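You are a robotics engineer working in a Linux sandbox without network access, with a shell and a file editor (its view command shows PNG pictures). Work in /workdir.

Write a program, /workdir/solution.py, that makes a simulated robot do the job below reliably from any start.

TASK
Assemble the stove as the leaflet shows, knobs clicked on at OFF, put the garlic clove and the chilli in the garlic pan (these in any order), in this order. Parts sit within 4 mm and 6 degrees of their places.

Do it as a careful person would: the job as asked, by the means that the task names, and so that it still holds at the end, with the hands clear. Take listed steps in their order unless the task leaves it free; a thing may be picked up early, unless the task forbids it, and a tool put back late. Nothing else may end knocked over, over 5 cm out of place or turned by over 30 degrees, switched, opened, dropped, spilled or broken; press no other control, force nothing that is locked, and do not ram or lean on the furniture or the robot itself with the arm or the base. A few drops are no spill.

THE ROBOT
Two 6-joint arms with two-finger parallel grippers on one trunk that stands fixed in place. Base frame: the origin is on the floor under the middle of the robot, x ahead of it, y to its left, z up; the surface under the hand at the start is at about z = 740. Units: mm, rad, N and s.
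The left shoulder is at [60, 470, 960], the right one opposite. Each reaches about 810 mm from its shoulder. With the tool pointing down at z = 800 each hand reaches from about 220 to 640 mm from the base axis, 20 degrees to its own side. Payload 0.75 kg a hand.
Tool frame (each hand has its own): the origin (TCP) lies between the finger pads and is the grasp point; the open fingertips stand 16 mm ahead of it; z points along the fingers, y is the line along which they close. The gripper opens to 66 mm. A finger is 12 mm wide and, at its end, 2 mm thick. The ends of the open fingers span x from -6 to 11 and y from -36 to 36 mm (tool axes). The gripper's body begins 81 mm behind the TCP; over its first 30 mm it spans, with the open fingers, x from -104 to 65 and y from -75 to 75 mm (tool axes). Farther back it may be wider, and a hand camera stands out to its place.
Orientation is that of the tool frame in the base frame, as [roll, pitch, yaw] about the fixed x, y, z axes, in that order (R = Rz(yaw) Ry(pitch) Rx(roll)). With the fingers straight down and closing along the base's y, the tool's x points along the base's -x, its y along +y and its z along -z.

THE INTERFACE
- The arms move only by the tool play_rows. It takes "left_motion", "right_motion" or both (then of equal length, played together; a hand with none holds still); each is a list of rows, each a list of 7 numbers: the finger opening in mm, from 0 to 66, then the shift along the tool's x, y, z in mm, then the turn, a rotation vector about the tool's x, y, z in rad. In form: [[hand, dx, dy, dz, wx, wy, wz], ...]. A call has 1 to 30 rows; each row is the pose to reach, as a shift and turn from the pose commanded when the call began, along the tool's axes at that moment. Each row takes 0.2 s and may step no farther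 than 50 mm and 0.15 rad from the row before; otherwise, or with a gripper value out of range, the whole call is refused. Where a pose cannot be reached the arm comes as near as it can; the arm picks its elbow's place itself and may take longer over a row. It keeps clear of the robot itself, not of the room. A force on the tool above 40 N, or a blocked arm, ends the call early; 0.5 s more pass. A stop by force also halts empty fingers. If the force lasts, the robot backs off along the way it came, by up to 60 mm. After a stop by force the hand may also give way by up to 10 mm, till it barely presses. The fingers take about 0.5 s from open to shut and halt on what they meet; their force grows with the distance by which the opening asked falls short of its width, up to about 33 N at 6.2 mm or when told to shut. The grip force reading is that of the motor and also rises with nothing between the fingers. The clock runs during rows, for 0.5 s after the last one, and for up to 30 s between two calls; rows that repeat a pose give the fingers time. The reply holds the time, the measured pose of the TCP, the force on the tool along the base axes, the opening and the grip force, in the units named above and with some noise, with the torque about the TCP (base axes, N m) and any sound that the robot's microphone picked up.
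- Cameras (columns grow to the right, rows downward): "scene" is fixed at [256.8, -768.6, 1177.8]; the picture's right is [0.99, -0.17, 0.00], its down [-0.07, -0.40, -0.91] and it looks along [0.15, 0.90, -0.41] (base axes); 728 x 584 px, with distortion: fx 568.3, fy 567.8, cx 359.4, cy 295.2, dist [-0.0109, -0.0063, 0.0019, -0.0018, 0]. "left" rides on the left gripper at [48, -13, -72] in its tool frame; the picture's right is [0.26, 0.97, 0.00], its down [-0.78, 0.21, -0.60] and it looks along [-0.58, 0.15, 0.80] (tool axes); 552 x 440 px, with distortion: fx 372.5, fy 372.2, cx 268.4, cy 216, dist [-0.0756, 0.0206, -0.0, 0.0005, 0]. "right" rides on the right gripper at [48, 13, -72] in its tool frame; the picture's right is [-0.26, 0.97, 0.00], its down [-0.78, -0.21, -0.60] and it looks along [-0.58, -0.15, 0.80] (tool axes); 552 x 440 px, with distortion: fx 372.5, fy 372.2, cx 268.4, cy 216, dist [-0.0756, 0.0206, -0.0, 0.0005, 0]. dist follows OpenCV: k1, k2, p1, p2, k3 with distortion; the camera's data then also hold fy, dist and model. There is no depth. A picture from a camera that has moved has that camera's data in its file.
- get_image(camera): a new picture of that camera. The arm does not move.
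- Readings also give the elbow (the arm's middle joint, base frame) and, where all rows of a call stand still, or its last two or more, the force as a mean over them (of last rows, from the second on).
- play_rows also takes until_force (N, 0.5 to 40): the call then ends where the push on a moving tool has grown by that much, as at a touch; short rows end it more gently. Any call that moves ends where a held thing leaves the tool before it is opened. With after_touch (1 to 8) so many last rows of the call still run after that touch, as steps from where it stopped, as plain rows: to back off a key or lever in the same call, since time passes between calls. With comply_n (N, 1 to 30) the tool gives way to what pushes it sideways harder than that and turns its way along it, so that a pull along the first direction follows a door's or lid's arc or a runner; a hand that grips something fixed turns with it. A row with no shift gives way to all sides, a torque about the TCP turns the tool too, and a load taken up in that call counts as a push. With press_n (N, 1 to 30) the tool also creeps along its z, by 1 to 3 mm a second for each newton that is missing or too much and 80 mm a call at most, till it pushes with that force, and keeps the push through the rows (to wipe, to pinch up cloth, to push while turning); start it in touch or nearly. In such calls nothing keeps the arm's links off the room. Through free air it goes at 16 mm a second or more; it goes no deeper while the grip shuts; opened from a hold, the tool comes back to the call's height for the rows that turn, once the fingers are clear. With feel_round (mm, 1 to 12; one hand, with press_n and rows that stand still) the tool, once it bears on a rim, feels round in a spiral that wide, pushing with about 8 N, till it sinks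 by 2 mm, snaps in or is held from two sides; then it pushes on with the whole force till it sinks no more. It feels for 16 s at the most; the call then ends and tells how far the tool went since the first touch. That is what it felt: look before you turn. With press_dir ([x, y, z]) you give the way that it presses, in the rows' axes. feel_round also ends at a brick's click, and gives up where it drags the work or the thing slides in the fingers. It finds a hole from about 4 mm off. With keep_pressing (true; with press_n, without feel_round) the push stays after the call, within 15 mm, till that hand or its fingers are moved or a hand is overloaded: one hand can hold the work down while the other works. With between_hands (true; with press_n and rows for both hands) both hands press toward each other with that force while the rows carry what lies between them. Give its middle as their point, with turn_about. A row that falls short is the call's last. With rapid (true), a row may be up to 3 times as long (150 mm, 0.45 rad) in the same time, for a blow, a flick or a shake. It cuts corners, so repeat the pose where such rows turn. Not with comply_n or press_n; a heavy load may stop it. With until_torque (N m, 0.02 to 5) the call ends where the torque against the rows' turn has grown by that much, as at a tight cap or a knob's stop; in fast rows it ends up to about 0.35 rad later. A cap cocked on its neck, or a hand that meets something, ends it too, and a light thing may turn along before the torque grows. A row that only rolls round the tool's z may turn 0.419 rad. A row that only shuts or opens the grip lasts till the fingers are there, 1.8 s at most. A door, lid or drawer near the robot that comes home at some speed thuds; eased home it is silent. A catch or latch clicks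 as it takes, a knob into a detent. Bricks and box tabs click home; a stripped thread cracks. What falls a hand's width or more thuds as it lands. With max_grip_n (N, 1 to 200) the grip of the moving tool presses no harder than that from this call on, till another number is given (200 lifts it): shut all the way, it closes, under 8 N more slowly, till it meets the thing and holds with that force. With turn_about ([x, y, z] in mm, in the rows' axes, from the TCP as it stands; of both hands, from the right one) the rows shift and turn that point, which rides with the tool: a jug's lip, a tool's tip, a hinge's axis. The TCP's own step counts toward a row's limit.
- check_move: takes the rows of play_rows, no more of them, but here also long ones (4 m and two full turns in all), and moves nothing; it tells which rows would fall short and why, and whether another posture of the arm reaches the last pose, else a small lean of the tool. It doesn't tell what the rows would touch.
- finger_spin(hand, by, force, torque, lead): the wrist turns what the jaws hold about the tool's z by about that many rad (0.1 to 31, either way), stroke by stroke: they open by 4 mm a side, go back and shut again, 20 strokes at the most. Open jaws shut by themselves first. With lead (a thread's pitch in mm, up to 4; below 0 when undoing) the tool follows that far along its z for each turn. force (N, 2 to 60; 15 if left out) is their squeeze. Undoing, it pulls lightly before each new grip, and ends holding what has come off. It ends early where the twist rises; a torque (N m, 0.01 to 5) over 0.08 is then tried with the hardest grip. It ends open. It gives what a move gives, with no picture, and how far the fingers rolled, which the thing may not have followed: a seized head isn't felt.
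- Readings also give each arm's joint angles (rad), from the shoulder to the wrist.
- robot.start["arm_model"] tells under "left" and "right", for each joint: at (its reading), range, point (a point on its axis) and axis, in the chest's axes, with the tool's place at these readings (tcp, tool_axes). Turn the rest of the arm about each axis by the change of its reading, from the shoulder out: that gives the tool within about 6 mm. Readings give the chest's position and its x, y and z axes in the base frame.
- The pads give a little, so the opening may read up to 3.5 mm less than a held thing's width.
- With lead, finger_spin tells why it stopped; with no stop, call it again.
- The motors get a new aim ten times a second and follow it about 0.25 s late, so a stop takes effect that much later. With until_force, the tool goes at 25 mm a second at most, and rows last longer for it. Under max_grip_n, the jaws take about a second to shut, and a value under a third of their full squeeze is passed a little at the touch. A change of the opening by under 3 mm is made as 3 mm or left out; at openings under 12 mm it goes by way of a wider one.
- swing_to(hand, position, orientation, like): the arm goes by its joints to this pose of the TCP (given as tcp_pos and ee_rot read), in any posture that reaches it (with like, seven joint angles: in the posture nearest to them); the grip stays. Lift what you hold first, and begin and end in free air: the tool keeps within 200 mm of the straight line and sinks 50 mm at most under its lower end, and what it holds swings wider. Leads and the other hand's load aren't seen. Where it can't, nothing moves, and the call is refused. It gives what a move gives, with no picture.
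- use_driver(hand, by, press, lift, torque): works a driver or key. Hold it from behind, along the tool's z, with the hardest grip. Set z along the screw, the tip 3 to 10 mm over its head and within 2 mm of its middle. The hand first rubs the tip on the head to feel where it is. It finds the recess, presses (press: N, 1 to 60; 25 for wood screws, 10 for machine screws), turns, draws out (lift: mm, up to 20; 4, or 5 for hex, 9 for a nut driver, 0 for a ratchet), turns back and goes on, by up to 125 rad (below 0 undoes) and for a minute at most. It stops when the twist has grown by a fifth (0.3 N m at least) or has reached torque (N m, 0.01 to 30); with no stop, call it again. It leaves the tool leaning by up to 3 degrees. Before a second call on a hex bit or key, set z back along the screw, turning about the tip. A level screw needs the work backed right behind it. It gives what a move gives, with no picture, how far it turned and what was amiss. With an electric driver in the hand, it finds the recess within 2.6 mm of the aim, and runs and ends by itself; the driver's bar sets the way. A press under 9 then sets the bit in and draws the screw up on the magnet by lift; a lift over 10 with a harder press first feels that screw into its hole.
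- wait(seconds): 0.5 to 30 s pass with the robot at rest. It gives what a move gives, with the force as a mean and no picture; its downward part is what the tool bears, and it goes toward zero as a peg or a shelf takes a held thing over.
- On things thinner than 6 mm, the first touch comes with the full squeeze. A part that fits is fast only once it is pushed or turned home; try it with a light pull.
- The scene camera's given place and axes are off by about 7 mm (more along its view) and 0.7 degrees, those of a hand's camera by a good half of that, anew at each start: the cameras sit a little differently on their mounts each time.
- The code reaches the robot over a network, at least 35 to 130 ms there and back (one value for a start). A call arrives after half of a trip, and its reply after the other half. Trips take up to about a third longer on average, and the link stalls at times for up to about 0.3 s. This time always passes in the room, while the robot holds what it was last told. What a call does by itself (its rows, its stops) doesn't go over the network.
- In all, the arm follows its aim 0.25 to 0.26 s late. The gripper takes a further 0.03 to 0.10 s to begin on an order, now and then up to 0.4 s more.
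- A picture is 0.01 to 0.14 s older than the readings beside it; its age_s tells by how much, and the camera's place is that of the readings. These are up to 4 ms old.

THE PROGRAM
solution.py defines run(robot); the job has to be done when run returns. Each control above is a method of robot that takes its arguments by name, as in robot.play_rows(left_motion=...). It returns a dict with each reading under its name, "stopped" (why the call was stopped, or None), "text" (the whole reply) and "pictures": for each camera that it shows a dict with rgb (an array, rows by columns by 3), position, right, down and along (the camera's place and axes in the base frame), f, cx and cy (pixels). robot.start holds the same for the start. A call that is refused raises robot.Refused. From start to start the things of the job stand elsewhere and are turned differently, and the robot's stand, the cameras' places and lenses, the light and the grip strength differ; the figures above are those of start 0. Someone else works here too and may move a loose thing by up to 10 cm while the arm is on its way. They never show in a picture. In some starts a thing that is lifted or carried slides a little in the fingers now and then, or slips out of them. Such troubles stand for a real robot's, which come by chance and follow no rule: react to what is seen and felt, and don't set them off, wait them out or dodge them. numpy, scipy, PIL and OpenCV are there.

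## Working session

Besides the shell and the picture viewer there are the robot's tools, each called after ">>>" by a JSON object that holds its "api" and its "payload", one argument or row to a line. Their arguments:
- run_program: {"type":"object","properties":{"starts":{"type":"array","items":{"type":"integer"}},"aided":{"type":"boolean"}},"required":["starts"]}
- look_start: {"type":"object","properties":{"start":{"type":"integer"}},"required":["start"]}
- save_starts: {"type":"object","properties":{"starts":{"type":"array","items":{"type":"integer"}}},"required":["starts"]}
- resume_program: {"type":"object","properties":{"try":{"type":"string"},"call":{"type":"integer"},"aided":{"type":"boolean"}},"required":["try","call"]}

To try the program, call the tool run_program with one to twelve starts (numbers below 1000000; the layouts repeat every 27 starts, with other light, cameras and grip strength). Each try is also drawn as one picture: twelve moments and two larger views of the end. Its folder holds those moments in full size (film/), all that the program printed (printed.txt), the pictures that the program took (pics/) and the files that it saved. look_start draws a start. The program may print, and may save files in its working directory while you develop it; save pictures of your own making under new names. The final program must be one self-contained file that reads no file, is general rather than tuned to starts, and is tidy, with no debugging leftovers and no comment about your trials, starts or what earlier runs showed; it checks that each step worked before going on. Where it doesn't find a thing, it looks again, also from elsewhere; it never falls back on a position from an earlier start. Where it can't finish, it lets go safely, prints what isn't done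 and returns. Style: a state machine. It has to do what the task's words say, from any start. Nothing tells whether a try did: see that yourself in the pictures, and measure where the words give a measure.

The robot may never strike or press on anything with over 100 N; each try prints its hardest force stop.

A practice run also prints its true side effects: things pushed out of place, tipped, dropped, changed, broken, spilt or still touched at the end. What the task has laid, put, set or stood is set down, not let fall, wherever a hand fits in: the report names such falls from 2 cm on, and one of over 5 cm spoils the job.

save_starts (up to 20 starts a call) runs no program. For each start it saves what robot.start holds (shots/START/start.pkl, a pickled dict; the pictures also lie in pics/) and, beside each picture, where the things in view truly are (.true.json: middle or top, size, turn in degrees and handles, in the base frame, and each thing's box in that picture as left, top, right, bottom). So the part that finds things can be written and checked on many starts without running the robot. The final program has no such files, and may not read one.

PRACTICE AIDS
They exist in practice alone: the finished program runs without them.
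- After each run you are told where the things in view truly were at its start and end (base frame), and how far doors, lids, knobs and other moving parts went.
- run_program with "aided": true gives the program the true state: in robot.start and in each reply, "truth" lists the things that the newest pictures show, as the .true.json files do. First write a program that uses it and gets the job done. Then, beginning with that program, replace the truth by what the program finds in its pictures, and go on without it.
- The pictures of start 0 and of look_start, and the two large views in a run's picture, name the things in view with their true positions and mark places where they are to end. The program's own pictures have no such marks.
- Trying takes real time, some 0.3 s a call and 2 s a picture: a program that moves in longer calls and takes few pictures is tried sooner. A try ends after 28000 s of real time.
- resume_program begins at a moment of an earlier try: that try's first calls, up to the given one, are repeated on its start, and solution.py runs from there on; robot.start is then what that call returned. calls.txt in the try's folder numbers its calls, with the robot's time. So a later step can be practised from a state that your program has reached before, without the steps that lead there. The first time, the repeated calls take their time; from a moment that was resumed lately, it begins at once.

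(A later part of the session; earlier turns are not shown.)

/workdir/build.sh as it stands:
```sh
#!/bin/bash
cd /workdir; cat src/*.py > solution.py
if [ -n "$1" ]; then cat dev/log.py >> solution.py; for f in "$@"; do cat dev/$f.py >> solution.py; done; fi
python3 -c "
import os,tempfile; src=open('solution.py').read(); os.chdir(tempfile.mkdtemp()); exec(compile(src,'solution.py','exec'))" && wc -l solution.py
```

```bash
cd /workdir && ./build.sh && cat src/i_job.py
```

```text
2036 solution.py


# ---------------------------------------------------------------- the job

class State(enum.Enum):
    (CALIBRATE, SURVEY, PLAN, SEEK, APPROACH, GRASP, CARRY, SET_DOWN, CLICK, RELEASE, CHECK, CENTRE, RECOVER, REVIEW,
     FINISH) = range(15)


class Stopped(Exception):
    """A move in free air was cut short."""


SURVEY_SPOTS = {"right": [(-110, -370), (-110, -520), (30, -530), (30, -380), (170, -380), (170, -530)],
                "left": [(0, 380), (200, 380), (240, -80), (260, 0)]}
TRAY_KINDS = (BOWL, LARGE_HEAD, SMALL_HEAD, LARGE_CAP, SMALL_CAP, KNOB, SPOON, GARLIC, CHILLI)
HUNTING_GROUND = box_points(np.arange(-160, 330, 160), np.arange(-720, 600, 160), [TABLE_Z])
CERTAIN, SURE, LIKELY = 0.76, 0.7, 0.6
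HOVER, DROOP = 24.0, 35.0
CLICK_FORCES, CLICK_DEPTHS = (25, 30), (14, 28, 45)
MOST_TRIES, MOST_STOPS = 12, 20


class Job:
    """The state machine: each state is a method that returns the next state."""

    def __init__(self, robot):
        self.robot = robot
        self.arms = [Arm(robot, "left"), Arm(robot, "right")]
        self.scene = Scene()
        self.steps = leaflet()
        self.arm = self.step = self.move = self.held = self.source = None
        self.surveys = self.stops = self.setbacks = 0

    def run(self):
        state = State.CALIBRATE
        while state:
            try:
                state = getattr(self, state.name.lower())()
            except (Stopped, self.robot.Refused):
                state = State.RECOVER if state not in (State.CALIBRATE, State.FINISH) else None
            except Exception as fault:
                print(f"Fault in {state.name}: {fault!r}")
                state = State.FINISH if state is not State.FINISH else None
        undone = [step.name for step in self.steps if not step.done]
        print("Not done: " + "; ".join(undone) if undone else "All done.")

    # ---- moving and looking

    def park(self):
        arm = self.arm
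        if arm:
            home = arm.calibration.foot @ upright(330, -arm.mirror * 430, 950) @ DOWN
            self.travel(arm, home)
            self.arm = None

    def travel(self, arm, goal):
        """Brings the arm to the goal, the other one being out of the way."""
        if self.arm is not arm:
            self.park()
            self.arm = arm
        arm.synchronise()
        arm.drift = np.eye(4)
        load = self.load() if self.held is not None else None
        if not arm.follow(route(arm, self.scene, goal, load, self.setbacks)):
            raise Stopped

    def load(self):
        self.step.thing.pose = self.arm.pose @ self.held
        return self.step.thing

    def look(self, corrected=True):
        """A view from the working arm, whose own pose may be corrected by the stove where that shows."""
        arm = self.arm
        view = arm.view(arm.picture(), arm.joints)
        if self.held is not None:
            self.load()
        near = np.linalg.norm(LETTERING.points - view.pose[:3, 3], axis=1) < 190
        match = self.bare(view).locate(STOVE + LETTERING[near], (0.8, 0.8, 0.6, 0.003, 0.003, 0.003), (6, 4, 2.5, 2))
        if corrected and match.visible.sum() > 25 and match.found > 0.75:
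            arm.drift = match.pose @ inverse(view.pose) @ arm.drift
            view.pose = match.pose
        return view

    def bare(self, view):
        """The view without the things that lie on the stove or above it."""
        return view.without(hull for thing in self.scene.things if thing.pose[2, 3] > TRAY_Z + 25
                            for hull in thing.hulls())

    def relocate(self):
        """Looks whether the stove has been shifted; if so the frame follows it, and True is given."""
        views = [self.look_at((x, y, TOP_Z), 260, swing, self.arms[:1], False)
                 for x, y, swing in ((-80, -160, 0.0), (-80, 170, 0.0), (80, -170, 0.6), (80, 170, 0.6))]
        match = fit([self.bare(view) for view in views if view], STOVE, np.eye(4), (8, 8, 1e-3, 1e-5, 1e-5, 0.03),
                    (30, 18, 10, 5, 2.5))
        if match.found < 0.65 or np.abs(apply(match.pose, OUTLINE.points) - OUTLINE.points).max() < 1.5:
            return False
        back = inverse(match.pose)
        for arm in self.arms:
            arm.calibration.start_from(back @ arm.calibration.origin)
        self.scene.to_base = self.scene.to_base @ match.pose
        for thing in self.scene.things:
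            if thing.pose[2, 3] < TRAY_Z + 25 or thing is self.step.thing:
                thing.pose = back @ thing.pose
        return True

    def look_at(self, target, distance, swing=0.0, arms=None, corrected=True, exposed=False):
        """A view of the target from whichever arm can take it, or None."""
        for arm in arms or sorted(self.arms, key=lambda arm: np.linalg.norm(arm.shoulder - target)):
            pose = viewpoint(arm, self.scene, np.array(target, float), distance, swing, exposed=exposed)
            if pose is not None:
                arm.opening = OPEN
                self.travel(arm, pose)
                return self.look(corrected)
        return None

    def note_things(self, view, kinds, centre, radius):
        """Adds to the scene what the view shows of these kinds, standing on the table or on the stove."""
        for kind in kinds:
            for level in kind.levels:
                for thing in kind.candidates(view, (centre[0], centre[1], level), radius):
                    if thing.merit > LIKELY and abs(self.scene.floor(thing.pose[:3, 3]) - level) < 15:
                        self.scene.add(thing)

    def missing(self):
        """The kinds of which fewer things are known than the job needs."""
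        kinds = [step.kind for step in self.steps]
        known = [thing.kind.name for thing in self.scene.things if thing.headed]
        return [kind for kind in dict.fromkeys(kinds) if known.count(kind.name) < kinds.count(kind)]

    def guesses(self, view, centre, radius):
        """What in the view may be the step's thing, in any of its guises; the best first."""
        if centre[2] < TRAY_Z + 25:
            view = view.without([OUTLINE.points])
        things = [thing for guise in self.step.kind.guises for thing in guise.candidates(view, centre, radius)]
        return sorted((thing for thing in things if thing.merit > 0.55 and self.scene.admits(thing)),
                      key=Thing.rank, reverse=True)

    def examine(self, guess):
        """The thing that close looks from three sides show where it was guessed to be, or None."""
        centre, sights, things = np.r_[guess.middle()[:2], guess.bottom()], {}, []
        for swing in (0.0, 1.1, -1.1):
            view = self.look_at(guess.focus(), 190 + guess.kind.radius / 2, swing, exposed=True)
            if view:
                sights[view] = self.guesses(view, centre, 25) + [guess]
                guess = guess if guess.headed else max(sights[view], key=Thing.rank)
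        for view, guesses in sights.items():
            for guise in self.step.kind.guises:
                things += [guise.confirm(each.pose, view, list(sights))
                           for each in [each for each in guesses if each.kind is guise][:2]]
        return max((thing for thing in things if thing.merit > CERTAIN and thing.headed and self.scene.admits(thing)),
                   key=Thing.rank, default=None)

    def verdict(self):
        """Marks the step as done if its thing sits right; otherwise gives the state that comes next for it."""
        step, offset = self.step, (self.step.thing.pose - self.step.places[0].pose)[:3, 3]
        step.done = step.misfit(step.thing) < 1 and step.places[0].clicks == step.clicked
        near = step.kind.rim and np.hypot(*offset[:2]) < 17 and offset[2] < 15 and not step.done
        step.nudges += bool(near)
        return State.CENTRE if near and (step.kind is BOWL or step.nudges % 5) else State.PLAN

    def track(self, view, thing, tilt=0.01):
        """The thing as this view shows it near its known pose, or None."""
        kind, tilt = thing.kind, max(tilt, thing.kind.sway / 3)
        spread = (2.5, 2.5, 1.5, tilt, tilt, min(0.1, 3 / kind.radius) if kind.period else 1e-4)
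        sights = [kind.near(view, thing.pose, thing.pose, spread, 40)]
        if (sights[0].merit < 0.85 or not sights[0].headed) and lean(thing.pose) < 0.15:
            sights += kind.candidates(view, thing.pose[:3, 3], 25)
        best = max(sights, key=Thing.rank)
        return best if best.merit > LIKELY and best.headed else None

    def inspect(self, step):
        """Measures where the step's thing lies, from two sides unless it is plainly right; tells whether it showed."""
        thing, kind, views = step.thing, step.kind, []
        tilt = 0.01 if kind.period else 0.04
        for swing in (0.0, 0.9, -0.9, 1.8):
            view = self.look_at(thing.focus(), 190 + kind.radius / 2, swing, self.arms)
            sight = view and self.track(view, thing, tilt)
            if sight:
                views = [view] + views * bool(np.linalg.norm((sight.pose - thing.pose)[:3, 3]) < 8)
                thing.pose = (kind.refine(views, sight.pose, (2, 2, 2, tilt, tilt, 0.03)) if views[1:] else sight).pose
                if len(views) == 2 or step.misfit(thing) < 0.7:
                    break
        return bool(views)

    # ---- handling

    def sight_load(self):
        """Measures how the thing lies in the fingers, if it shows there."""
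        view, kind, tool = self.look(), self.step.thing.kind, self.arm.pose
        pose, spread = tool @ self.held, (2.5, 1, 2, 0.012, 0.05, 0.015)
        if kind.hang:
            spread = (2, 1.5, 2.5, 0.04, 0.06, 0.04)
            droops = np.arange(0, kind.hang - slope_of(self.move.grasp) + 0.5, 0.07)
            pose = max((kind.near(view, tool, tool @ self.move.drooping(self.held, droop), spread, 10)
                        for droop in droops), key=Thing.rank).pose
        sight = kind.near(view, tool, pose, spread)
        if sight.merit > (LIKELY if kind.hang else SURE):
            self.held = inverse(tool) @ sight.pose

    def holding(self):
        return self.arm.opening == 0 and self.arm.width > max(0.8, self.step.thing.kind.width - 8)

    def wedged(self):
        return self.arm.width > self.step.thing.kind.width + 6

    def resting(self):
        """The held thing's pose in the tool frame once its place bears it; one that hangs is levelled by that."""
        return self.move.drooping(self.held, 0.0) if self.step.kind.hang else self.held

    def over_goal(self, height):
        """The tool's pose that far over its last one; a hanging thing is kept with its heel over the heel's place."""
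        move, heel, offset = self.move, self.step.kind.heel, np.array([0.0, 0.0, height])
        if heel:
            heel = move.across * heel[0] + [0, 0, heel[1]]
            droop = max(0.0, min(height / np.linalg.norm(move.pivot - heel), move.droop(self.held)))
            offset[:2] = (move.goal[:3, :3] @ (apply(rocked(heel, move.across, droop), move.pivot) - move.pivot))[:2]
        return moved(move.goal, offset) @ inverse(self.resting())

    def height(self):
        return (self.arm.pose @ self.resting())[2, 3] - self.move.goal[2, 3]

    def lowest(self):
        """The height over its goal to which the held thing can go with the fingertips above its place's floor."""
        return self.move.place.floor - apply(self.over_goal(0.0), TIPS_Z * UP)[2]

    def bring(self, height, tolerance=None):
        """Moves the held thing to this height over its goal; gives the height at which it then is."""
        arm, tool = self.arm, self.over_goal(max(height, self.lowest()))
        if not (arm.settle(tool, tolerance, self.held[:3, 3]) if tolerance else arm.move(tool, 5.0, free=False)):
            raise Stopped
        return self.height()

    def push(self, force, **options):
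        """Presses straight down with the force; gives the height over the goal that the thing comes to."""
        arm = self.arm
        down = arm.pose[:3, :3].T @ [0, 0, -1]
        arm.play([arm.command] * 10, press_n=force, press_dir=down.tolist(), max_grip_n=200, **options)
        height = self.height()
        arm.synchronise()
        return height

    def astray(self, height):
        """Whether the held thing has stopped above or beside its seat, or a round one is tilted in the fingers."""
        if height > max(self.lowest(), 0) + 3.5 or np.hypot(*(self.load().pose - self.move.goal)[:2, 3]) > 7:
            return True
        if self.step.kind.period:
            return False
        self.sight_load()
        return lean(self.load().pose) > 0.055

    def let_go(self, opening, overlap=0.0):
        """Opens the fingers and draws them clear; they go on opening while one of them lies under the thing."""
        arm = self.arm
        arm.synchronise()
        arm.grip(opening)
        self.held, start = None, arm.pose
        for back in np.arange(3, overlap + 1, 3):
            arm.opening = opening + 2 * back
            arm.move(start @ shift(z=-back), free=False)
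        if not arm.move(start @ shift(z=-BACK), 9.0):
            raise Stopped

    def put_down(self):
        """Lowers the held thing till it touches, wherever that is, and lets go."""
        drop, self.setbacks = TABLE_Z - self.load().pose[2, 3], 0
        self.arm.move(moved(self.arm.pose, (0, 0, drop)), 5.0, free=False, until_force=8)
        self.let_go(self.load().kind.gape)

    def try_again(self):
        """Carries the held thing to its goal anew; if that keeps failing or it is wedged, to where it was taken."""
        self.setbacks = max(self.setbacks + 1, 3 * self.wedged())
        if self.setbacks == 3:
            self.move.place, self.move.goal = Place(self.source, tolerance=np.inf), self.source
            self.step.reviewed = False
        if self.setbacks < 5:
            return State.CARRY
        self.put_down()
        return State.SEEK

    # ---- the states

    def calibrate(self):
        """Finds the stove and fits both arms' errors to pictures of it."""
        left, right = self.arms
        shots = {arm: [(self.robot.start["pictures"][arm.side], arm.joints)] for arm in self.arms}
        for arm in self.arms:
            arm.synchronise()
        right.move(shift(330, -330, 1000) @ DOWN)
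        for count, (x, y) in enumerate(itertools.product((400, 300, 520), (150, 330))):
            left.move(aimed(left, np.array([x, y, TOP_Z]), 320, 0.4, -0.2))
            shots[left].append((left.picture(), left.joints))
            stove = find_stove([left.view(*shot) for shot in shots[left]]) if count else None
            if stove is not None:
                break
        else:
            return State.FINISH
        self.scene.to_base = stove
        for arm in self.arms:
            arm.calibration.start_from(inverse(self.scene.to_base))
            for (x, y), distance, swing, pitch in CALIBRATION_VIEWS[arm.side]:
                pose = viewpoint(arm, self.scene, np.array([x, y, TOP_Z]), distance, swing, pitch)
                if pose is not None:
                    self.travel(arm, pose)
                    shots[arm].append((arm.picture(), arm.joints))
            if calibrate(arm, shots[arm]) < 4:
                return State.FINISH
            self.scene.to_base = inverse(arm.calibration.foot)
        return State.SURVEY

    def survey(self):
        """Looks over the table round the stove for the things that are missing, each time from other places."""
        swing, scale = (0.0, 0.5, -0.5, 0.9)[self.surveys % 4], 1 + 0.12 * (self.surveys % 3)
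        self.surveys += 1
        wanted = self.missing()
        for arm in self.arms[::-1]:
            kinds = [kind for kind in wanted if (kind in TRAY_KINDS) == (arm.side == "right") or self.surveys > 2]
            for x, y in SURVEY_SPOTS[arm.side] if kinds else ():
                view = self.look_at((x * scale, y * scale, TRAY_Z), 280 * scale, swing, [arm])
                if view:
                    self.note_things(view, kinds, (x * scale, y * scale), 190)
        return State.SURVEY if self.missing() and self.surveys < 3 else State.PLAN

    def plan(self):
        """Chooses the thing, the arm and the grasp for the first step that isn't done."""
        step = self.step = next((step for step in self.steps if not step.done), None)
        if step is None or not step.reviewed:
            return State.REVIEW
        step.tries += 1
        if step.tries > MOST_TRIES:
            return State.FINISH
        wanted = sum(other.kind is step.kind and not other.done for other in self.steps)
        free = [thing for thing in self.scene.things if thing.kind is step.kind and thing.step is None]
        choice = [step.thing] if step.thing else sorted(free, key=Thing.rank)[-wanted:]
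        if not choice:
            return State.SURVEY
        moves = {thing: plan(self.arms, self.scene, step, thing) for thing in choice if thing.headed}
        step.thing = min(choice, key=lambda thing: moves[thing].cost if moves.get(thing) else np.inf)
        step.thing.step, self.move = step, moves.get(step.thing)
        return State.APPROACH if self.move else State.SEEK

    def seek(self):
        """Looks for the step's thing, whichever way it lies: round its last place first, then farther and farther."""
        step, lost = self.step, self.step.thing
        self.scene.things.remove(lost)
        last, refuted = lost.middle(), []
        grid = sorted(HUNTING_GROUND, key=lambda spot: np.linalg.norm((spot - last)[:2]))
        for count, spot in enumerate([last] * 3 + grid[:14] + [last] * 2 + grid[14:]):
            view = self.look_at((spot[0], spot[1], self.scene.floor(spot)), 260 + step.kind.radius / 2,
                                (0, 1.1, -1.1, 0.5, -0.5)[(count + step.tries - 1) % 5])
            levels = {*step.kind.levels, step.places[0].pose[2, 3]} if view else ()
            guesses = [guess for level in levels for guess in self.guesses(view, (spot[0], spot[1], level), 130)]
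            for guess in sorted(guesses, key=Thing.rank, reverse=True)[:3]:
                if all(np.linalg.norm(guess.focus() - other.focus()) > 25 for other in refuted):
                    refuted.append(guess)
                    thing = self.examine(guess)
                    if thing:
                        step.thing, thing.step = thing, step
                        self.scene.things.append(thing)
                        step.confirmed = np.linalg.norm(thing.middle() - last) < 4
                        return self.verdict()
        return State.FINISH

    def approach(self):
        """Brings the open fingers before the thing and looks whether it is still there."""
        step, arm, thing = self.step, self.move.arm, self.step.thing
        step.picks.append((arm, thing.pose @ self.move.pick))
        arm.opening = thing.kind.opening(self.move.twist)
        self.travel(arm, thing.pose @ self.move.pick @ shift(z=-BACK))
        sight = self.track(self.look(), thing) or step.confirmed and thing
        step.confirmed = False
        if not sight:
            return State.SEEK
        change = apply(sight.pose, thing.kind.corners) - apply(thing.pose, thing.kind.corners)
        thing.pose = sight.pose
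        return State.GRASP if np.linalg.norm(change, axis=1).max() < 14 else State.PLAN

    def grasp(self):
        arm, thing, place = self.arm, self.step.thing, self.move.place
        tool, gape = thing.pose @ self.move.pick, arm.opening
        if not (arm.settle(tool @ shift(z=-24), 1.5) and arm.move(tool, 6.0, free=False)):
            raise Stopped
        if np.linalg.norm(arm.pose[:3, 3] - tool[:3, 3]) > 1.2:
            arm.move(tool, 6.0, free=False)
        before = arm.pose
        arm.grip(0, thing.kind.force)
        thing.pose = thing.pose @ turn(z=self.move.twist)
        if not self.holding() or self.wedged():
            self.let_go(gape)
            return State.PLAN
        self.held = inverse(before if thing.kind.hang else arm.pose) @ thing.pose
        self.held[1, 3] = inverse(self.move.grasp)[1, 3]
        self.source, self.setbacks, arm.heard = thing.pose, 0, ""
        if abs(thing.pose[2, 3] - TRAY_Z) < 3 and lean(thing.pose) < 0.05:
            self.scene.vacated.append(thing.pose[:3, 3])
        on_spindle = place.clicks and np.linalg.norm(thing.pose[:3, 3] - place.pose[:3, 3]) < 6
        return State.CLICK if on_spindle else State.CARRY

    def carry(self):
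        arm = self.arm
        if not arm.move(moved(arm.pose, (0, 0, 20)), 5.0):
            raise Stopped
        if self.step.kind.hang:
            self.held = self.move.drooping(self.held, self.step.kind.hang - slope_of(self.move.grasp))
        self.travel(arm, self.over_goal(self.move.place.entry + HOVER + DROOP * bool(self.step.kind.hang)))
        self.sight_load()
        return State.SET_DOWN if self.holding() else State.RECOVER

    def set_down(self):
        """Lines the thing up over its place and lowers it till it is borne."""
        place = self.move.place
        for height in np.arange(self.height() - 18, place.entry + 15, -18):
            self.bring(height, 2.5)
        self.bring(place.entry + 7, 1.5)
        if place.exact:
            self.sight_load()
        self.bring(place.entry + 4, 0.7 if place.exact else 1.5)
        if place.gap is not None:
            self.bring(place.gap + 3)
            self.bring(place.gap)
            return State.RELEASE
        for aim in np.r_[np.arange(place.entry - 2, 2, -4), 0, -3, -6, -9]:
            height = self.bring(aim)
            if height - aim > (3.5 if aim > 0 else 2.2):
                break
        if place.entry and self.astray(height) and self.astray(self.push(10, feel_round=4)):
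            return self.try_again()
        return State.CLICK if place.clicks else State.RELEASE

    def click(self):
        """Turns the knob to OFF if need be, and presses it harder and harder till it is heard to snap on."""
        arm = self.arm
        if abs(wrap(heading(self.load().pose) - heading(self.move.goal))) > 0.05:
            self.bring(self.height())
        for force in CLICK_FORCES:
            if "snap" not in arm.heard:
                self.push(force)
        for depth in CLICK_DEPTHS:
            if "snap" not in arm.heard and arm.in_step:
                arm.move(moved(arm.pose, (0, 0, -depth)), 1.6, free=False)
                arm.play([arm.joints - arm.sag(arm.joints)])
        self.step.clicked |= "snap" in arm.heard
        return State.RELEASE

    def release(self):
        if self.height() < self.lowest() - 2:
            self.bring(self.lowest())
        thing, pose = self.step.thing, self.arm.pose @ self.resting()
        thing.pose = pose if thing.kind.waist else self.move.place.seated(pose)
        self.let_go(thing.kind.gape, self.move.place.overlap)
        self.setbacks = 0
        if thing.kind.waist:
            return State.SEEK
        return State.CHECK if self.move.place in self.step.places else State.PLAN

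    def check(self):
        """Looks whether the thing sits in its place."""
        if not self.inspect(self.step):
            return State.SEEK
        return State.CHECK if self.step.misfit(self.step.thing) >= 1 and self.relocate() else self.verdict()

    def centre(self):
        """Presses a drip bowl home with the fingertips, or pushes the pan home with the pad of an open finger."""
        step, arm = self.step, self.arms[0]
        step.tries += 1
        planner, opening = (pan_push, PUSH_GAPE) if step.kind is PAN else (bowl_press, 0.0)
        push = planner(arm, self.scene, step.thing, step.places[0].pose)
        if push is None or step.tries > MOST_TRIES:
            return State.PLAN
        (start, end, way), arm.opening = push, opening
        self.travel(arm, start @ shift(z=-BACK))
        if not arm.settle(start @ shift(z=-18), 1.0):
            raise Stopped
        arm.move(start, 5.0, free=False)
        extra = 0.0
        for _ in range(4):
            arm.move(moved(end, extra * way), 2.0, free=False)
            lack = (apply(end, TIPS_Z * UP) - apply(arm.pose, TIPS_Z * UP)) @ way
            extra = min(extra + lack, 6.0)
            if lack < 0.5:
                break
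        arm.synchronise()
        arm.move(moved(arm.pose, -4 * way), free=False)
        arm.move(arm.pose @ shift(z=-BACK), 9.0)
        step.thing.pose = step.places[0].pose.copy()
        return State.CHECK

    def recover(self):
        """After a stop: a thing still held is carried anew, a lost one is sought."""
        self.stops += 1
        if self.stops > MOST_STOPS:
            return State.FINISH
        if self.held is not None and self.holding():
            return self.try_again()
        lost = self.held is not None and self.load()
        self.setbacks = 0 if lost else min(self.setbacks + 1, 3)
        self.let_go(lost.kind.gape if lost else self.arm.opening)
        if not lost:
            self.relocate()
        return State.SEEK if lost else State.PLAN

    def review(self):
        """Looks again at the open parts that the coming step covers; a part that has shifted is done anew.

        All open parts are looked at when that step has failed, after the heads, after the pan and at the end.
        """
        coming, done = self.step, [step for step in self.steps if step.done]
        for count, step in enumerate(done):
            due = not coming or coming.tries or coming.covers(step) or done[-1].kind in (SMALL_HEAD, PAN)
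            if due and not any(later.covers(step) for later in done[count:]):
                self.step, step.thing.pose = step, step.places[0].seated(step.thing.pose)
                if not self.inspect(step) or step.misfit(step.thing) > 1.25:
                    step.done, step.tries = False, step.tries + 1
                    return State.CHECK if step.tries <= MOST_TRIES else State.FINISH
        if coming:
            coming.reviewed = True
        return State.PLAN if coming else State.FINISH

    def finish(self):
        """Puts down a thing still held and takes the hand away."""
        if self.held is not None:
            self.put_down()
        self.park()
        return None


def run(robot):
    Job(robot).run()
```

```bash
cd /workdir && cat src/b_vision.py && cat src/e_parts.py
```

```text
# ---------------------------------------------------------------- edge models and their fit to pictures

ANY, LIGHT, DARK, WARM, COLD, CREAM = 0, 1, -1, 2, -2, 3
FAINT, GLARE = 0.02, 233
WARMTH, CREAMINESS = TINTS = np.array([[1, -0.35, -0.65], [0.35, 0.9, -0.85]], np.float32)


class Edges:
    """Points on a thing's edges, in its own frame.

    Each has a direction, a kind (the side to its left as seen from above is LIGHT, DARK, WARM, COLD, CREAM or
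    ANY) and the normal of a face that has to be turned to the camera for it to show. A point with a girth lies on the
    axis of a round rod and shows that far to its left.
    """

    def __init__(self, points, directions, kinds, faces=(0, 0, 1), girths=0.0):
        self.points = np.asarray(points, float)
        self.directions, self.faces = (np.broadcast_to(np.asarray(each, float), self.points.shape)
                                       for each in (directions, faces))
        self.kinds, self.girths = (np.broadcast_to(each, len(self.points)) for each in (kinds, girths))

    def __add__(self, other):
        return joined([self, other])

    def __getitem__(self, chosen):
        return Edges(*(array[chosen] for array in self.arrays()))

    def arrays(self):
        return self.points, self.directions, self.kinds, self.faces, self.girths

    def at(self, pose):
        axes = pose[:3, :3].T
        return Edges(apply(pose, self.points), self.directions @ axes, self.kinds, self.faces @ axes, self.girths)

    def seen_from(self, eye):
        left = unit(np.cross(self.directions, self.points - eye))
        return Edges(self.points + self.girths[:, None] * left, self.directions, self.kinds, self.faces)


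class Figure(Edges):
    """The outline of a body of convex pieces, each given by its corners, from whichever side it is seen.

    The body is of this kind; details are further edges on its faces.
    """

    COUNT = 72

    def __init__(self, pieces, kind, *details):
        self.pieces, self.kind, self.details = pieces, kind, details
        super().__init__(*self.seen_from(np.array([0, 0, 300.0])).arrays())

    def seen_from(self, eye):
        axes = np.linalg.svd([eye])[2]
        across = np.array([axes[1], np.cross(unit(eye), axes[1])]).T

        def flat(points):
            return (points @ across / (1 - points @ eye / (eye @ eye))[:, None]).astype(np.float32)

        hulls = [piece[cv2.convexHull(flat(piece), returnPoints=False)[:, 0]] for piece in self.pieces]
        lines = []
        for hull in hulls:
            ends = np.r_[hull, hull[:1]]
            lengths = np.r_[0, np.linalg.norm(np.diff(flat(ends), axis=0), axis=1).cumsum()]
            places = np.arange(0, lengths[-1], 1.5)
            points = np.stack([np.interp(places, lengths, axis) for axis in ends.T], 1)
            ways = unit(np.diff(ends, axis=0))[np.searchsorted(lengths, places, "right") - 1]
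            others = [flat(other) for other in hulls if other is not hull]
            outside = [all(cv2.pointPolygonTest(other, point, True) < 0.3 for other in others)
                       for point in flat(points).tolist()]
            lines.append(Edges(points, ways, self.kind, eye)[np.array(outside)])
        outline = joined(lines)
        return joined([outline[np.linspace(0, len(outline.points) - 1, self.COUNT).astype(int)], *self.details])


def joined(pieces):
    return Edges(*map(np.concatenate, zip(*(piece.arrays() for piece in pieces))))


def path(corners, z=None, kind=ANY, step=4.0, face=(0, 0, 1), closed=False):
    corners = np.array(corners, float)
    if z is not None:
        corners = np.c_[corners, np.full(len(corners), z)]
    if closed:
        corners = np.r_[corners, corners[:1]]
    pieces = []
    for start, end in zip(corners, corners[1:]):
        count = max(1, round(np.linalg.norm(end - start) / step))
        parts = (np.arange(count)[:, None] + 0.5) / count
        pieces.append(Edges(start + (end - start) * parts, unit(end - start), kind, face))
    return joined(pieces)


def rod(start, end, radius, kind=ANY, step=4.0):
    """Both outlines of a round rod that is of this kind."""
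    axis = path([start, end], step=step)
    return joined(Edges(axis.points, axis.directions, -side * kind, girths=side * radius) for side in (1, -1))


def rounded(corners, z, kind, step=2.5):
    """The outline of a body with a rounded edge; corners are (x, y, rounding), counter-clockwise."""
    line = path(corners, step=step, closed=True)
    along = unit(line.directions * [1, 1, 0])
    roundings = line.points[:, 2]
    core = line.points * [1, 1, 0] + [0, 0, z] + np.cross([0, 0, 1], along) * roundings[:, None]
    return Edges(core, along, kind, girths=-roundings)


def ring(radius, z, kind=ANY, outward=0.0, up=1.0, count=48):
    """A level circle, inside to the left; outward and up give the face that it belongs to."""
    angles = np.arange(count) * 2 * np.pi / count
    radial = np.c_[np.cos(angles), np.sin(angles), np.zeros(count)]
    return Edges(radial * radius + [0, 0, z], np.cross([0, 0, 1], radial), kind, radial * outward + [0, 0, up])


def rounded_ring(radius, z, rounding, kind, count):
    core = ring(radius - rounding, z, count=count)
    return Edges(core.points, core.directions, kind, girths=-rounding)


class Match:
    """A fitted pose with its information matrix; for each view and edge point, whether the point faces the
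    camera, whether it is in view, and the strength of the edge that lies where it should."""

    def __init__(self, pose, information, facing, visible, strengths):
        self.pose, self.information = pose, information
        self.facing, self.visible, self.strengths = facing, visible, strengths
        self.seen, self.found = self.shares(slice(None), FAINT)

    def shares(self, points, contrast):
        """The share of these points that is in view, and the share of that which shows with this contrast."""
        visible = self.visible[:, points].sum()
        found = np.minimum(self.strengths[:, points] / contrast, 1).sum()
        return visible / max(self.facing[:, points].sum(), 1), found / max(visible, 1)


class View:
    """One picture and the pose of the camera that took it."""

    def __init__(self, picture, pose):
        self.pose = pose
        self.light = cv2.GaussianBlur(picture["rgb"].astype(np.float32) ** 2, (0, 0), 0.8)
        self.rgb = np.sqrt(self.light)
        self.tones = np.log(self.rgb + 25)
        self.lens = np.array([[picture["f"], 0, picture["cx"]], [0, picture["fy"], picture["cy"]], [0, 0, 1]])
        self.distortion = np.array(picture["dist"], float)
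        self.clear = np.zeros(self.rgb.shape[:2], np.float32)
        self.clear[2:-2, 2:-2] = 1

    def project(self, points):
        local = apply(inverse(self.pose), points)
        depth = np.maximum(local[..., 2], 1.0)
        x, y = local[..., 0] / depth, local[..., 1] / depth
        k1, k2, p1, p2 = self.distortion[:4]
        square = np.minimum(x * x + y * y, 1.6)
        gain = 1 + k1 * square + k2 * square * square
        bent = np.stack([x * gain + 2 * p1 * x * y + p2 * (square + 2 * x * x),
                         y * gain + p1 * (square + 2 * y * y) + 2 * p2 * x * y], -1)
        pixels = np.clip(bent * np.diag(self.lens)[:2] + self.lens[:2, 2], -9999, 9999)
        return np.where(local[..., 2:] > 1, pixels, -9999)

    @staticmethod
    def sample(image, pixels):
        grid = pixels.astype(np.float32).reshape(len(pixels), -1, 2)
        values = cv2.remap(image, grid, None, cv2.INTER_LINEAR, borderMode=cv2.BORDER_REPLICATE)
        return values.reshape(pixels.shape[:-1] + image.shape[2:])

    def shows(self, points):
        return self.sample(self.clear, self.project(points)) > 0.99

    def off_hue(self, pixels, hue):
        """Which pixels show ratios of red to green and to blue beyond these bounds; glare may pale a colour."""
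        colours = self.sample(self.rgb, pixels) + 8
        ratios, glare = colours[..., :1] / colours[..., 1:], colours[..., 1:2] > GLARE
        return ((ratios < hue[0]) & ~glare | (ratios > hue[1])).any(-1) & (self.sample(self.clear, pixels) > 0.99)

    def without(self, hulls, margin=4):
        """This view with the parts left out that lie behind these sets of points."""
        view = copy.copy(self)
        view.clear = self.clear.copy()
        for points in hulls:
            points = points[apply(inverse(self.pose), points)[:, 2] > 5]
            if len(points) >= 3:
                outline = cv2.convexHull(self.project(points).round().astype(np.int32))
                cv2.fillConvexPoly(view.clear, outline, 0)
                cv2.polylines(view.clear, [outline], True, 0, 2 * margin)
        return view

    def facing(self, edges):
        return (unit(self.pose[:3, 3] - edges.points) * unit(edges.faces)).sum(1) > 0.1

    def trace(self, edges, reach):
        """Seeks each edge point across its direction: pixels, normals, which are in view, strengths."""
        pixels = self.project(edges.points)
        along = unit(self.project(edges.points + 0.5 * edges.directions) - pixels)
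        normals = np.c_[along[:, 1], -along[:, 0]]
        steps = np.arange(-reach - 1, reach + 1.1, 0.5)
        line = pixels[:, None] + normals[:, None] * steps[:, None]
        profile = sum(self.sample(self.light, line + aside * along[:, None]) for aside in (-1.2, 0, 1.2)) / 3
        level = cv2.dilate(profile, np.ones((1, 13)))[:, 1:-1]
        slope = (profile[:, 2:] - profile[:, :-2]) / (2 * level + 50 * np.sqrt(level) + 100)
        kinds = edges.kinds[:, None]
        tint = np.einsum("psc,pc->ps", np.log(np.sqrt(profile) + 25), np.where(kinds == CREAM, CREAMINESS, WARMTH))
        signed = np.sign(kinds) * np.where(np.abs(kinds) >= WARM, tint[:, 2:] - tint[:, :-2], slope.mean(2))
        strength = np.where(kinds == ANY, np.sqrt((slope ** 2).mean(2)), signed)
        steps, clear = steps[1:-1], self.sample(self.clear, line[:, 1:-1]) > 0.99
        peaks = np.zeros(strength.shape, bool)
        peaks[:, 1:-1] = (strength[:, 1:-1] >= strength[:, 2:]) & (strength[:, 1:-1] > strength[:, :-2])
        merit = np.where(peaks & clear & (strength > FAINT),
                         np.sqrt(np.abs(strength)) * np.exp(-0.5 * (steps / reach) ** 2), 0)
        rows, best = np.arange(len(pixels)), np.clip(merit.argmax(1), 1, len(steps) - 2)
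        before, top, after = (strength[rows, best + k] for k in (-1, 0, 1))
        bend = np.minimum(before - 2 * top + after, -1e-9)
        offsets = steps[best] + np.clip(0.25 * (before - after) / bend, -0.5, 0.5)
        seen = self.facing(edges) & clear[:, len(steps) // 2]
        return pixels + normals * offsets[:, None], normals, seen, top * seen * (merit[rows, best] > 0)

    def locate(self, edges, spread, reaches):
        """Refines the camera's own pose by edges that are known to stand still."""
        match = fit([self], edges.at(inverse(self.pose)), self.pose, spread, reaches)
        match.pose = self.pose @ inverse(match.pose) @ self.pose
        return match

    def plan(self, centre, z, radius, cell):
        """Pixels of a level square as seen from above; rows run along x and columns along y."""
        steps = np.arange(-round(radius / cell), round(radius / cell) + 1) * cell
        return self.project(np.stack(np.broadcast_arrays(centre[0] + steps[:, None], centre[1] + steps, z), -1))

    def edge_fields(self, centre, z, radius, cell):
        """For such a square: where it is in view, its edges by doubled angle, its steps of light and of each tint."""
        pixels = self.plan(centre, z, radius, cell)
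        clear = cv2.erode((self.sample(self.clear, pixels) > 0.99).astype(np.float32), np.ones((3, 3)))
        tones = cv2.GaussianBlur(self.sample(self.tones, pixels), (0, 0), 0.7)
        dx, dy = np.gradient(tones, axis=(0, 1))
        gain = clear / ((dx * dx + dy * dy).mean(2) + 0.03 ** 2)
        fields = [(dx * dx - dy * dy).mean(2) * gain, (2 * dx * dy).mean(2) * gain]
        fields += [slope.mean(2) * np.sqrt(gain) for slope in (dx, dy)]
        for slopes in ((dx @ tint, dy @ tint) for tint in TINTS):
            fields += [slope * clear / np.hypot(np.hypot(*slopes), 0.03) for slope in slopes]
        return [clear] + [cv2.GaussianBlur(field, (0, 0), 0.7) for field in fields]

    def search(self, edges, centre, radius, stances, cell, count=6, share=0.7, hue=None):
        """The likeliest poses, within radius of centre, of a thing that lies in one of the stances at that height."""
        patterns = []
        for stance in stances:
            pattern = edges.seen_from(apply(inverse(stance), self.pose[:3, 3] - centre)).at(stance)
            pattern = pattern[(unit(pattern.faces)[:, 2] > 0.3) & (np.abs(pattern.directions[:, 2]) < 0.7)]
            rays = pattern.points + centre - self.pose[:3, 3]
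            pattern.directions = pattern.directions - rays * pattern.directions[:, 2:] / rays[:, 2:]
            patterns.append(pattern)
        points = joined(patterns).points
        if not len(points):
            return []
        border = int(np.linalg.norm(points[:, :2], axis=1).max() / cell) + 2
        half = max(1, round(radius / cell))
        size = 2 * half + 1
        fields = {level: self.edge_fields(centre, centre[2] + 2 * level, (half + border) * cell, cell)
                  for level in set(np.round(points[:, 2] / 2))}
        scores = np.zeros((len(stances), size, size), np.float32)
        for score, pattern in zip(scores, patterns):
            seen = np.zeros_like(score)
            corners = np.round(pattern.points[:, :2] / cell).astype(int) + border
            for (row, column), (ny, nx, _), kind, level in zip(corners, unit(pattern.directions * [1, -1, 0]).tolist(),
                                                                pattern.kinds, np.round(pattern.points[:, 2] / 2)):
                clear, cosine, sine, *steps = (field[row:row + size, column:column + size] for field in fields[level])
                if kind == ANY:
                    score += (nx * nx - ny * ny) * cosine + 2 * nx * ny * sine
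                else:
                    along_x, along_y = steps[2 * abs(kind) - 2:2 * abs(kind)]
                    score += float(np.sign(kind)) * (nx * along_x + ny * along_y)
                seen += clear
            score /= np.maximum(seen, share * len(corners) + 1e-3)
        if hue:
            wrong = self.off_hue(self.plan(centre, centre[2] + points[:, 2].mean(), half * cell, cell), hue)
            scores *= cv2.blur(wrong.astype(np.float32), (5, 5)) < 0.7
        poses, apart, crowd = [], max(2, border // 4), np.zeros((size, size))
        for _ in range(count):
            k, row, column = np.unravel_index(scores.argmax(), scores.shape)
            if scores[k, row, column] < 0.15:
                break
            poses.append(moved(stances[k], np.add(centre, [(row - half) * cell, (column - half) * cell, 0])))
            alike = np.linalg.norm((np.array(stances) - stances[k])[:, :3, :3], axis=(1, 2)) < 0.7
< truncated lines 284-411 >
...):
            pose = turn(x=tilt) @ turn(z=spin) @ shift(z=-self.height / 2)
            pose[2, 3] -= apply(pose, guise.corners)[:, 2].min()
            count = max(21, 2.2 * self.radius / self.cell) if self.period else 1 + 21 * np.sin(tilt)
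            guise.stances += [yaw @ pose for yaw in headings(np.linspace(0, 2 * np.pi, round(count), endpoint=False))]
        self.guises.append(guise)

    def may_topple(self, figure, tilts, spins=(0.0,), **changes):
        self.may_lie(tilts, spins, **dict(
            dict(edges=figure, pattern=figure, body=figure, mark=None, corners=np.concatenate(figure.pieces),
                 cell=1.6, guesses=120, slack=0.7, force=15.0), **changes))

    def opening(self, twist):
        """How wide the fingers are opened that come at the thing askew by this angle."""
        return min(OPEN, self.gape + self.radius * np.sin(abs(twist)))

    def reaches(self, view, pose, miss):
        """How many pixels to seek for the edges, round by round, if the pose may be that many mm off."""
        scale = view.lens[0, 0] / np.linalg.norm(view.pose[:3, 3] - pose[:3, 3])
        last = max(2.0, self.slack * scale / 0.6)
        return np.geomspace(max(miss * scale, 2 * last), last, 4)

    def refine(self, views, pose, spread):
        spread = np.array(spread) * [1, 1, 1, 1, 1, 1 if self.period else 1e-3]
        return fit(views, self.edges, pose, spread, self.reaches(views[0], pose, 1.5 * spread[0]))

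    def merit(self, view, match, share=0.77):
        """From 0 to 1: how sure it is that the match shows such a thing, of which that share should be in view."""
        seen, found = match.shares(slice(len(self.body.points)), self.contrast)
        points = apply(match.pose, self.body.points)
        if self.hue and view.off_hue(view.project(points), self.hue).sum() >= 0.55 * view.shows(points).sum():
            return 0.0
        return found * min(1.0, 0.5 + 0.5 * seen / share) * (seen > 0.3 * share)

    def marked(self, match):
        """From 0 to 1: how sure the heading of the match is; it is enough that one kind of the mark's edges shows."""
        kinds = self.mark.kinds if self.mark else ()
        shares = (match.shares(len(self.body.points) + np.flatnonzero(kinds == kind), 0.08) for kind in set(kinds))
        return max((found * min(1.0, 2 * seen) for seen, found in shares), default=1.0)

    def candidates(self, view, centre, radius):
        """Things of this kind that seem to stand about centre, the best first."""
        things, spread = [], (3 if self.waist else 4,) * 2 + (1.3 + 20 * self.sway, self.sway, self.sway, 0.15)
        for pose in view.search(self.pattern, centre, radius, self.stances, self.cell, self.guesses, 0.5, self.hue):
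            match = self.refine([view], pose, spread)
            if self.mark and self.period and self.merit(view, match) > 0.4:
                foot, spins = match.pose[:3, 3], self.guises[0].stances
                spins = [moved(match.pose, -foot) @ turn(z=-heading(match.pose)) @ spin for spin in spins]
                turned = [self.refine([view], moved(guess, foot - guess[:3, 3]), (2, 2, 1, self.sway, self.sway, 0.15))
                          for guess in view.search(self.mark, foot, self.cell, spins, self.cell, 3, 0.4)]
                match = max(turned + [match], key=lambda each: self.marked(each) + self.merit(view, each))
            things.append(Thing(self, match.pose, self.merit(view, match), self.marked(match) > 0.55))
        return sorted(things, key=Thing.rank, reverse=True)

    def confirm(self, pose, view, views):
        """The thing that one of the views shows at this pose, as all of them place it."""
        ray, spread = unit(pose[:3, 3] - view.pose[:3, 3]), (2, 2, 2, self.sway, self.sway, 0.1)
        pose = max((self.refine(views, moved(pose, depth * ray), spread) for depth in np.arange(-24, 25, 8)),
                   key=lambda match: match.found - 0.005 * abs(match.pose[2, 3] - pose[2, 3])).pose
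        matches = [self.refine([each], pose, (1, 1, 1, 0.02, 0.02, 0.02)) for each in views]
        merits = sorted(self.merit(each, match, 0.55) for each, match in zip(views, matches))
        plausible = min(abs(lean(stance) - lean(pose)) for stance in self.stances) < 0.3
        headed = np.median([self.marked(match) for match in matches]) > 0.55
        return Thing(self, pose, plausible * np.mean(merits[1:] + merits), headed)

    def near(self, view, frame, pose, spread, tries=120):
        """The thing that the view shows about this pose, which may be off by the spread along the frame's axes."""
        edges = self.edges.seen_from(apply(inverse(pose), view.pose[:3, 3])).at(inverse(frame) @ pose)
        reaches = self.reaches(view, pose, 3.5)
        starts = np.random.default_rng(0).normal(size=(tries, 6)) * np.linspace(0, 3, tries)[:, None] ** 0.5
        expected = fit([view], self.edges, pose, [1e-3] * 6, reaches[-1:])
        share = np.clip(0.8 * expected.shares(slice(len(self.body.points)), FAINT)[0], 0.1, 0.4)
        unmarked = expected.shares(slice(len(self.body.points), None), FAINT)[0] < 0.3
        best, most = None, -np.inf
        for count, start in enumerate(starts):
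            match = fit([view], edges, frame, spread, reaches, start * spread)
            strain = np.linalg.norm(to_vector(inverse(frame) @ match.pose) / spread)
            match.pose = match.pose @ inverse(frame) @ pose
            thing = Thing(self, match.pose, self.merit(view, match, share), unmarked or self.marked(match) > 0.5)
            if thing.rank() - 0.02 * strain > most:
                best, most = thing, thing.rank() - 0.02 * strain
            if best.headed and best.merit > 0.92 - 0.002 * count:
                break
        return best


class Thing:
    """A part that has been seen: how sure that is, whether its heading is known and which step it serves."""

    def __init__(self, kind, pose, merit=1.0, headed=True):
        self.kind, self.pose, self.merit, self.headed = kind, pose, merit, headed
        self.step = None

    def rank(self):
        return self.merit + 0.2 * self.headed + self.kind.odds

    def middle(self):
        return apply(self.pose, (0, 0, self.kind.height / 2))

    def focus(self):
        return apply(self.pose, self.kind.focus)

    def bottom(self):
        return apply(self.pose, self.kind.corners)[:, 2].min()

    def distance(self, points, closely=False):
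        local = apply(inverse(self.pose), points)
        return np.min([solid.distance(local) for solid in (self.kind.bars if closely else self.kind.solids)], axis=0)

    def hulls(self):
        return [apply(self.pose, solid.corners()) for solid in self.kind.solids]

    def clashes(self, other):
        """Whether the two claim the same place."""
        here, there = self.pose[:3, 3], other.pose[:3, 3]
        middles = np.array([here + [0, 0, 9], there + [0, 0, 9]])
        return abs(here[2] - there[2]) < 10 and min(np.linalg.norm(here - there) - 18, other.distance(middles)[0],
                                                    self.distance(middles)[1]) < 0


def lathed(*profile):
    """Corners of a round body with these (radius, height) pairs."""
    return np.concatenate([circle(radius, z, 28) for radius, z in profile])


def head(name, crown, spigot, bore):
    edges = (ring(bore, 43.5, DARK, count=20) + ring(spigot - 1.4, 43.5, count=36) + ring(crown, 36.6)
             + ring(spigot, 37, outward=1, up=0, count=36) + ring(crown, 25.5, outward=1, up=-0.2))
    kind = Kind(name, edges, [Solid(43.5, crown)], pinches((0, 0, 31), 23, ROUND, TILTS), 2 * crown,
                min(OPEN, 2 * crown + 14), force=8.0)
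    figure = Figure([lathed((17, 0), (17, 17.5)), lathed((17, 17.5), (crown, 26.2), (crown, 36.8)),
                     lathed((spigot, 36.8), (spigot, 42), (spigot - 1.4, 43.5))], ANY,
                    ring(bore + 0.5, 43.5, count=16), ring(spigot - 1.4, 43.5, count=20),
                    ring(17, 0, up=-1, count=20), ring(bore + 1.9, 0, up=-1, count=16))
    kind.may_topple(figure, np.linspace(0.3, np.pi, 11), waist=31, tipping=0.4, hue=((0.9, 1.0), (1.4, 2.0)))
    return kind


def cap(name, radius, shoulder_z, foot_z, *top):
    edges = joined([ring(radius, shoulder_z, WARM, -1, 0.35, 60), ring(radius - 0.1, foot_z, WARM, 1, -0.05, 60), *top])
    kind = Kind(name, edges, [Solid(11, radius)], pinches((0, 0, 4), 1, ROUND, TILTS), 2 * radius,
                min(OPEN, 2 * radius + 14), slack=0.6, hue=((1.0, 1.3), (2.0, 30)), contrast=0.08, force=6.0)
    disc, recess = [lathed((radius, 0), (radius, 8), (radius - 3, 10.5))], ring(radius - 6, 0, up=-1, count=36)
    figure = Figure(disc, WARM)
    kind.may_topple(figure, (0.4, 0.7, 1.0), waist=4.5, tipping=1.15, guesses=20, odds=-0.15)
    kind.may_topple(Figure(disc, WARM, recess), (2.2, 2.5, 2.8, np.pi), waist=4.5, tipping=1.15, guesses=20,
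                    body=figure, mark=recess, odds=0.12)
    return kind


def food(name, outline, half_length, tint, hue, contrast):
    """A bent piece of food: rolled by a quarter turn it looks straight, and by two it is bent the other way.

    The tint sets it off from any ground that it may fall on, wood included.
    """
    kind = Kind(name, rounded(outline, 9, WARM), [Solid(18, 10, (half_length - 10, 0))],
                pinches((-4, 0, 9), 2.5, BOTH_WAYS, TILTS), 19, 36, 2 * np.pi, slack=2.0, hue=hue, contrast=contrast,
                force=5.0, levels=(TRAY_Z, TOP_Z, GRATE_Z + 3), guesses=20, light=True)
    x, y, _ = np.array(outline + outline[:1]).T
    tip = x.argmax()
    spine = (np.interp(x, x[:tip + 1], y[:tip + 1]) + np.interp(x, x[:tip - 1:-1], y[:tip - 1:-1]))[:-1] / 2
    for quarters in range(3):
        rolled = rounded(outline - np.outer(spine, [0, quarters, 0]), 9, tint)
        kind.may_lie([0.0], edges=rolled, pattern=rolled, body=rolled, guesses=20, sway=0.01, odds=0.0)
    return kind


def support_edges():
    arms = []
    for k in range(8):
        inner, outer = (51, 126) if k % 2 else (34.4, 90)
        lines = [path([(inner, 1.8), (inner, -1.8)], 33.6, DARK, face=(1, 0, 0.3))]
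        for side in (1, -1):
            lines += [path([(inner + 1, 1.8 * side), (outer - 8, 1.8 * side)], 33.6, side, 5.5, (0, -side, 0.3)),
                      path([(inner + 1, 1.8 * side), (outer - 14, 1.8 * side)], 24.1, side, 5.5, (0, side, 0))]
            if k % 2 == 0:
                lines.append(rod((88.3, 8 * side, 3), (88.3, 80 * side, 3), 2.7, DARK, 8))
        arms.append(joined(lines).at(turn(z=k * np.pi / 4)))
    return joined(arms)


def handle_edges():
    """The handle's outline as it shows against wood, and that of its bright top."""
    core, top = (path(side[::-1], kind=LIGHT, step=6) + path(np.multiply(side, [1, -1, 1]), kind=LIGHT, step=6)
                 for side in ([(97, 4.1, 38.5), (125, 5.3, 44.7), (160, 6.5, 50.5), (205, 5.8, 57.5)],
                              [(112, 4.9, 43.8), (160, 7.6, 52.5), (198, 7.6, 58.5)]))
    return (Edges(core.points, core.directions, COLD, girths=-3.1) + top).at(turn(z=-0.012))


SPOON_SIDE = np.array([(-109.6, 2.5, 3), (-105.2, 6.6, 4), (20, 6.7, 4), (31.5, 7.7, 4), (41.3, 11.9, 3),
                       (53.7, 17.2, 3), (68, 20.9, 3), (82.4, 21.7, 3), (95, 19.4, 3), (105.1, 12.3, 3),
                       (110.3, 4, 3)])
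GARLIC_OUTLINE = [(-18, 4, 3), (-14.4, -4.3, 5), (-8.2, -8.9, 8), (-1, -10.5, 8), (7.2, -7.4, 6), (13.3, -1.2, 3),
                  (17.8, 6.3, 1), (8.1, 7.8, 4), (-2, 9.4, 7), (-12, 10, 6)]
CHILLI_OUTLINE = [(-28.1, 2.8, 5), (-25.1, -3.1, 7), (-19.1, -7.2, 8), (-7.9, -9, 8), (3.9, -8, 7), (17.1, -3.7, 4),
                  (29.7, 4.6, 1), (15, 5.6, 3.5), (-2, 6.6, 7), (-21.2, 9.7, 8), (-26, 8, 6)]
HANDLE_SIDE = np.array([125.0, 8.4, 43.0])
PAN_RIM, PAN_LIP = ring(86.3, 33.9, count=72), ring(81.3, 33.4, count=36)

BOWL = Kind("drip bowl", ring(75.8, 25.5, count=72) + ring(32.7, 2.5, count=48)
            + ring(50.7, 2.5, outward=-0.7, up=0.7, count=48) + ring(76, 17.5, outward=1, up=-0.1, count=48),
            [Solid(27, 76, hollow=48, flare=1.0)], rim_pinches(71.8, 21.0, 10, 0.77, ROUND, (0, -0.3, 0.3)), 8, 18,
            hang=1.17, heel=(76, 17.5), rim=(73, 0, 25))
LARGE_HEAD, SMALL_HEAD = head("large burner head", 28, 21.3, 8.1), head("small burner head", 22, 15.5, 6.6)
LARGE_CAP = cap("large burner cap", 28.6, 9.4, 0)
SMALL_CAP = cap("small burner cap", 22.8, 7.6, -1.2, ring(13, 9.7, count=20))
SUPPORT = Kind("pan support", support_edges(), [Solid(34, half=(91, 91))],
               [turn(z=way) @ grasp for way in ROUND[::6] for grasp in pinches((40, 0, 29), 23, BOTH_WAYS, TILTS)],
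               4, 28, np.pi / 2, bars=[Solid(6, 3, (0, 88), (88, 0), way) for way in ROUND[::6]]
               + [Solid(34, 3, (29 + 9 * (k % 2), 0), (62 + 26 * (k % 2), 0), way) for k, way in enumerate(ROUND[::3])])
KNOB = Kind("stove knob", rounded_ring(19.2, 2.3, 4.7, DARK, 60)[np.abs(circle(1, 0, 60)[:, 1]) > 0.4],
            [Solid(8, 19), Solid(25, 2, (15, 4))], pinches((0, 0, 17), 9, BOTH_WAYS, TILTS), 11, 30, 2 * np.pi,
            path(rectangle(7, 1.55), 25, LIGHT, 2.0, closed=True).at(shift(9)), slack=0.7, contrast=0.06,
            force=10.0, light=True)
SPOON = Kind("stirring spoon", rounded(np.r_[SPOON_SIDE * [1, -1, 1], SPOON_SIDE[::-1]], 6, WARM, 5),
             [Solid(11, 7.5, (102, 0)), Solid(11, 22, (8, 0), (80, 0))],
             [grasp for x in (8, -25, -55, -80) for grasp in pinches((x, 0, 5), 1, BOTH_WAYS, TILTS)], 14, 28,
             2 * np.pi, slack=0.9, hue=((1.1, 1.5), (2.2, 8)), contrast=0.1, force=18.0, levels=(TRAY_Z + 8, GRATE_Z))
PAN = Kind("garlic pan", PAN_RIM + ring(81.3, 33.4, [ANY, DARK] * 30, count=60),
           [Solid(38, 87, hollow=66), Solid(61, 10, (62, 0), (145, 0))],
           [grasp for slope in (0.5, 0.35) for grasp in rim_pinches(
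               78.5, 25, 12, slope, np.radians(np.arange(20, 341, 8)), np.linspace(-0.625, 0.625, 11))], 5, 26,
           2 * np.pi, handle_edges(), slack=0.8, levels=(TABLE_Z, GRATE_Z), hang=0.6, heel=(65, 0), rim=(86, 0, 30))
GARLIC = food("garlic clove", GARLIC_OUTLINE, 18, CREAM, ((0.9, 1.0), (1.45, 2.6)), 0.04)
CHILLI = food("chilli", CHILLI_OUTLINE, 30, WARM, ((2.0, 2.0), (30, 30)), 0.25)

BOWL.may_lie((0.15, 0.35, 0.55), guesses=25)
SUPPORT.may_lie((0.2, 0.4), (0, np.pi / 4))
SPOON.may_lie([0.25], (-np.pi / 2, np.pi / 2))
PAN.may_lie([0.0])
PAN_ASLANT = dict(body=PAN_RIM + PAN_LIP, edges=PAN_RIM + PAN_LIP + PAN.mark,
                  corners=np.r_[lathed((65, 0), (87, 34)), box_points([207], (-9, 9), (50, 61))])
PAN.may_lie((0.14, 0.27), pattern=PAN_RIM[::2], **PAN_ASLANT)
PAN.may_lie(np.arange(0.4, 0.95, 0.1), (-0.6, np.pi + 0.6), pattern=PAN_RIM[::2] + PAN.mark[::5], **PAN_ASLANT)
KNOB.may_topple(Figure([lathed((19.5, 0), (17.7, 8)), box_points((-17.3, 17.3), (-5.5, 5.5), (8, 25))], DARK),
                (0.5, 1.0, 1.5, 1.85, 2.25, 2.7, np.pi), (0, np.pi / 2), waist=5, tipping=0.8, width=38, gape=54)
```

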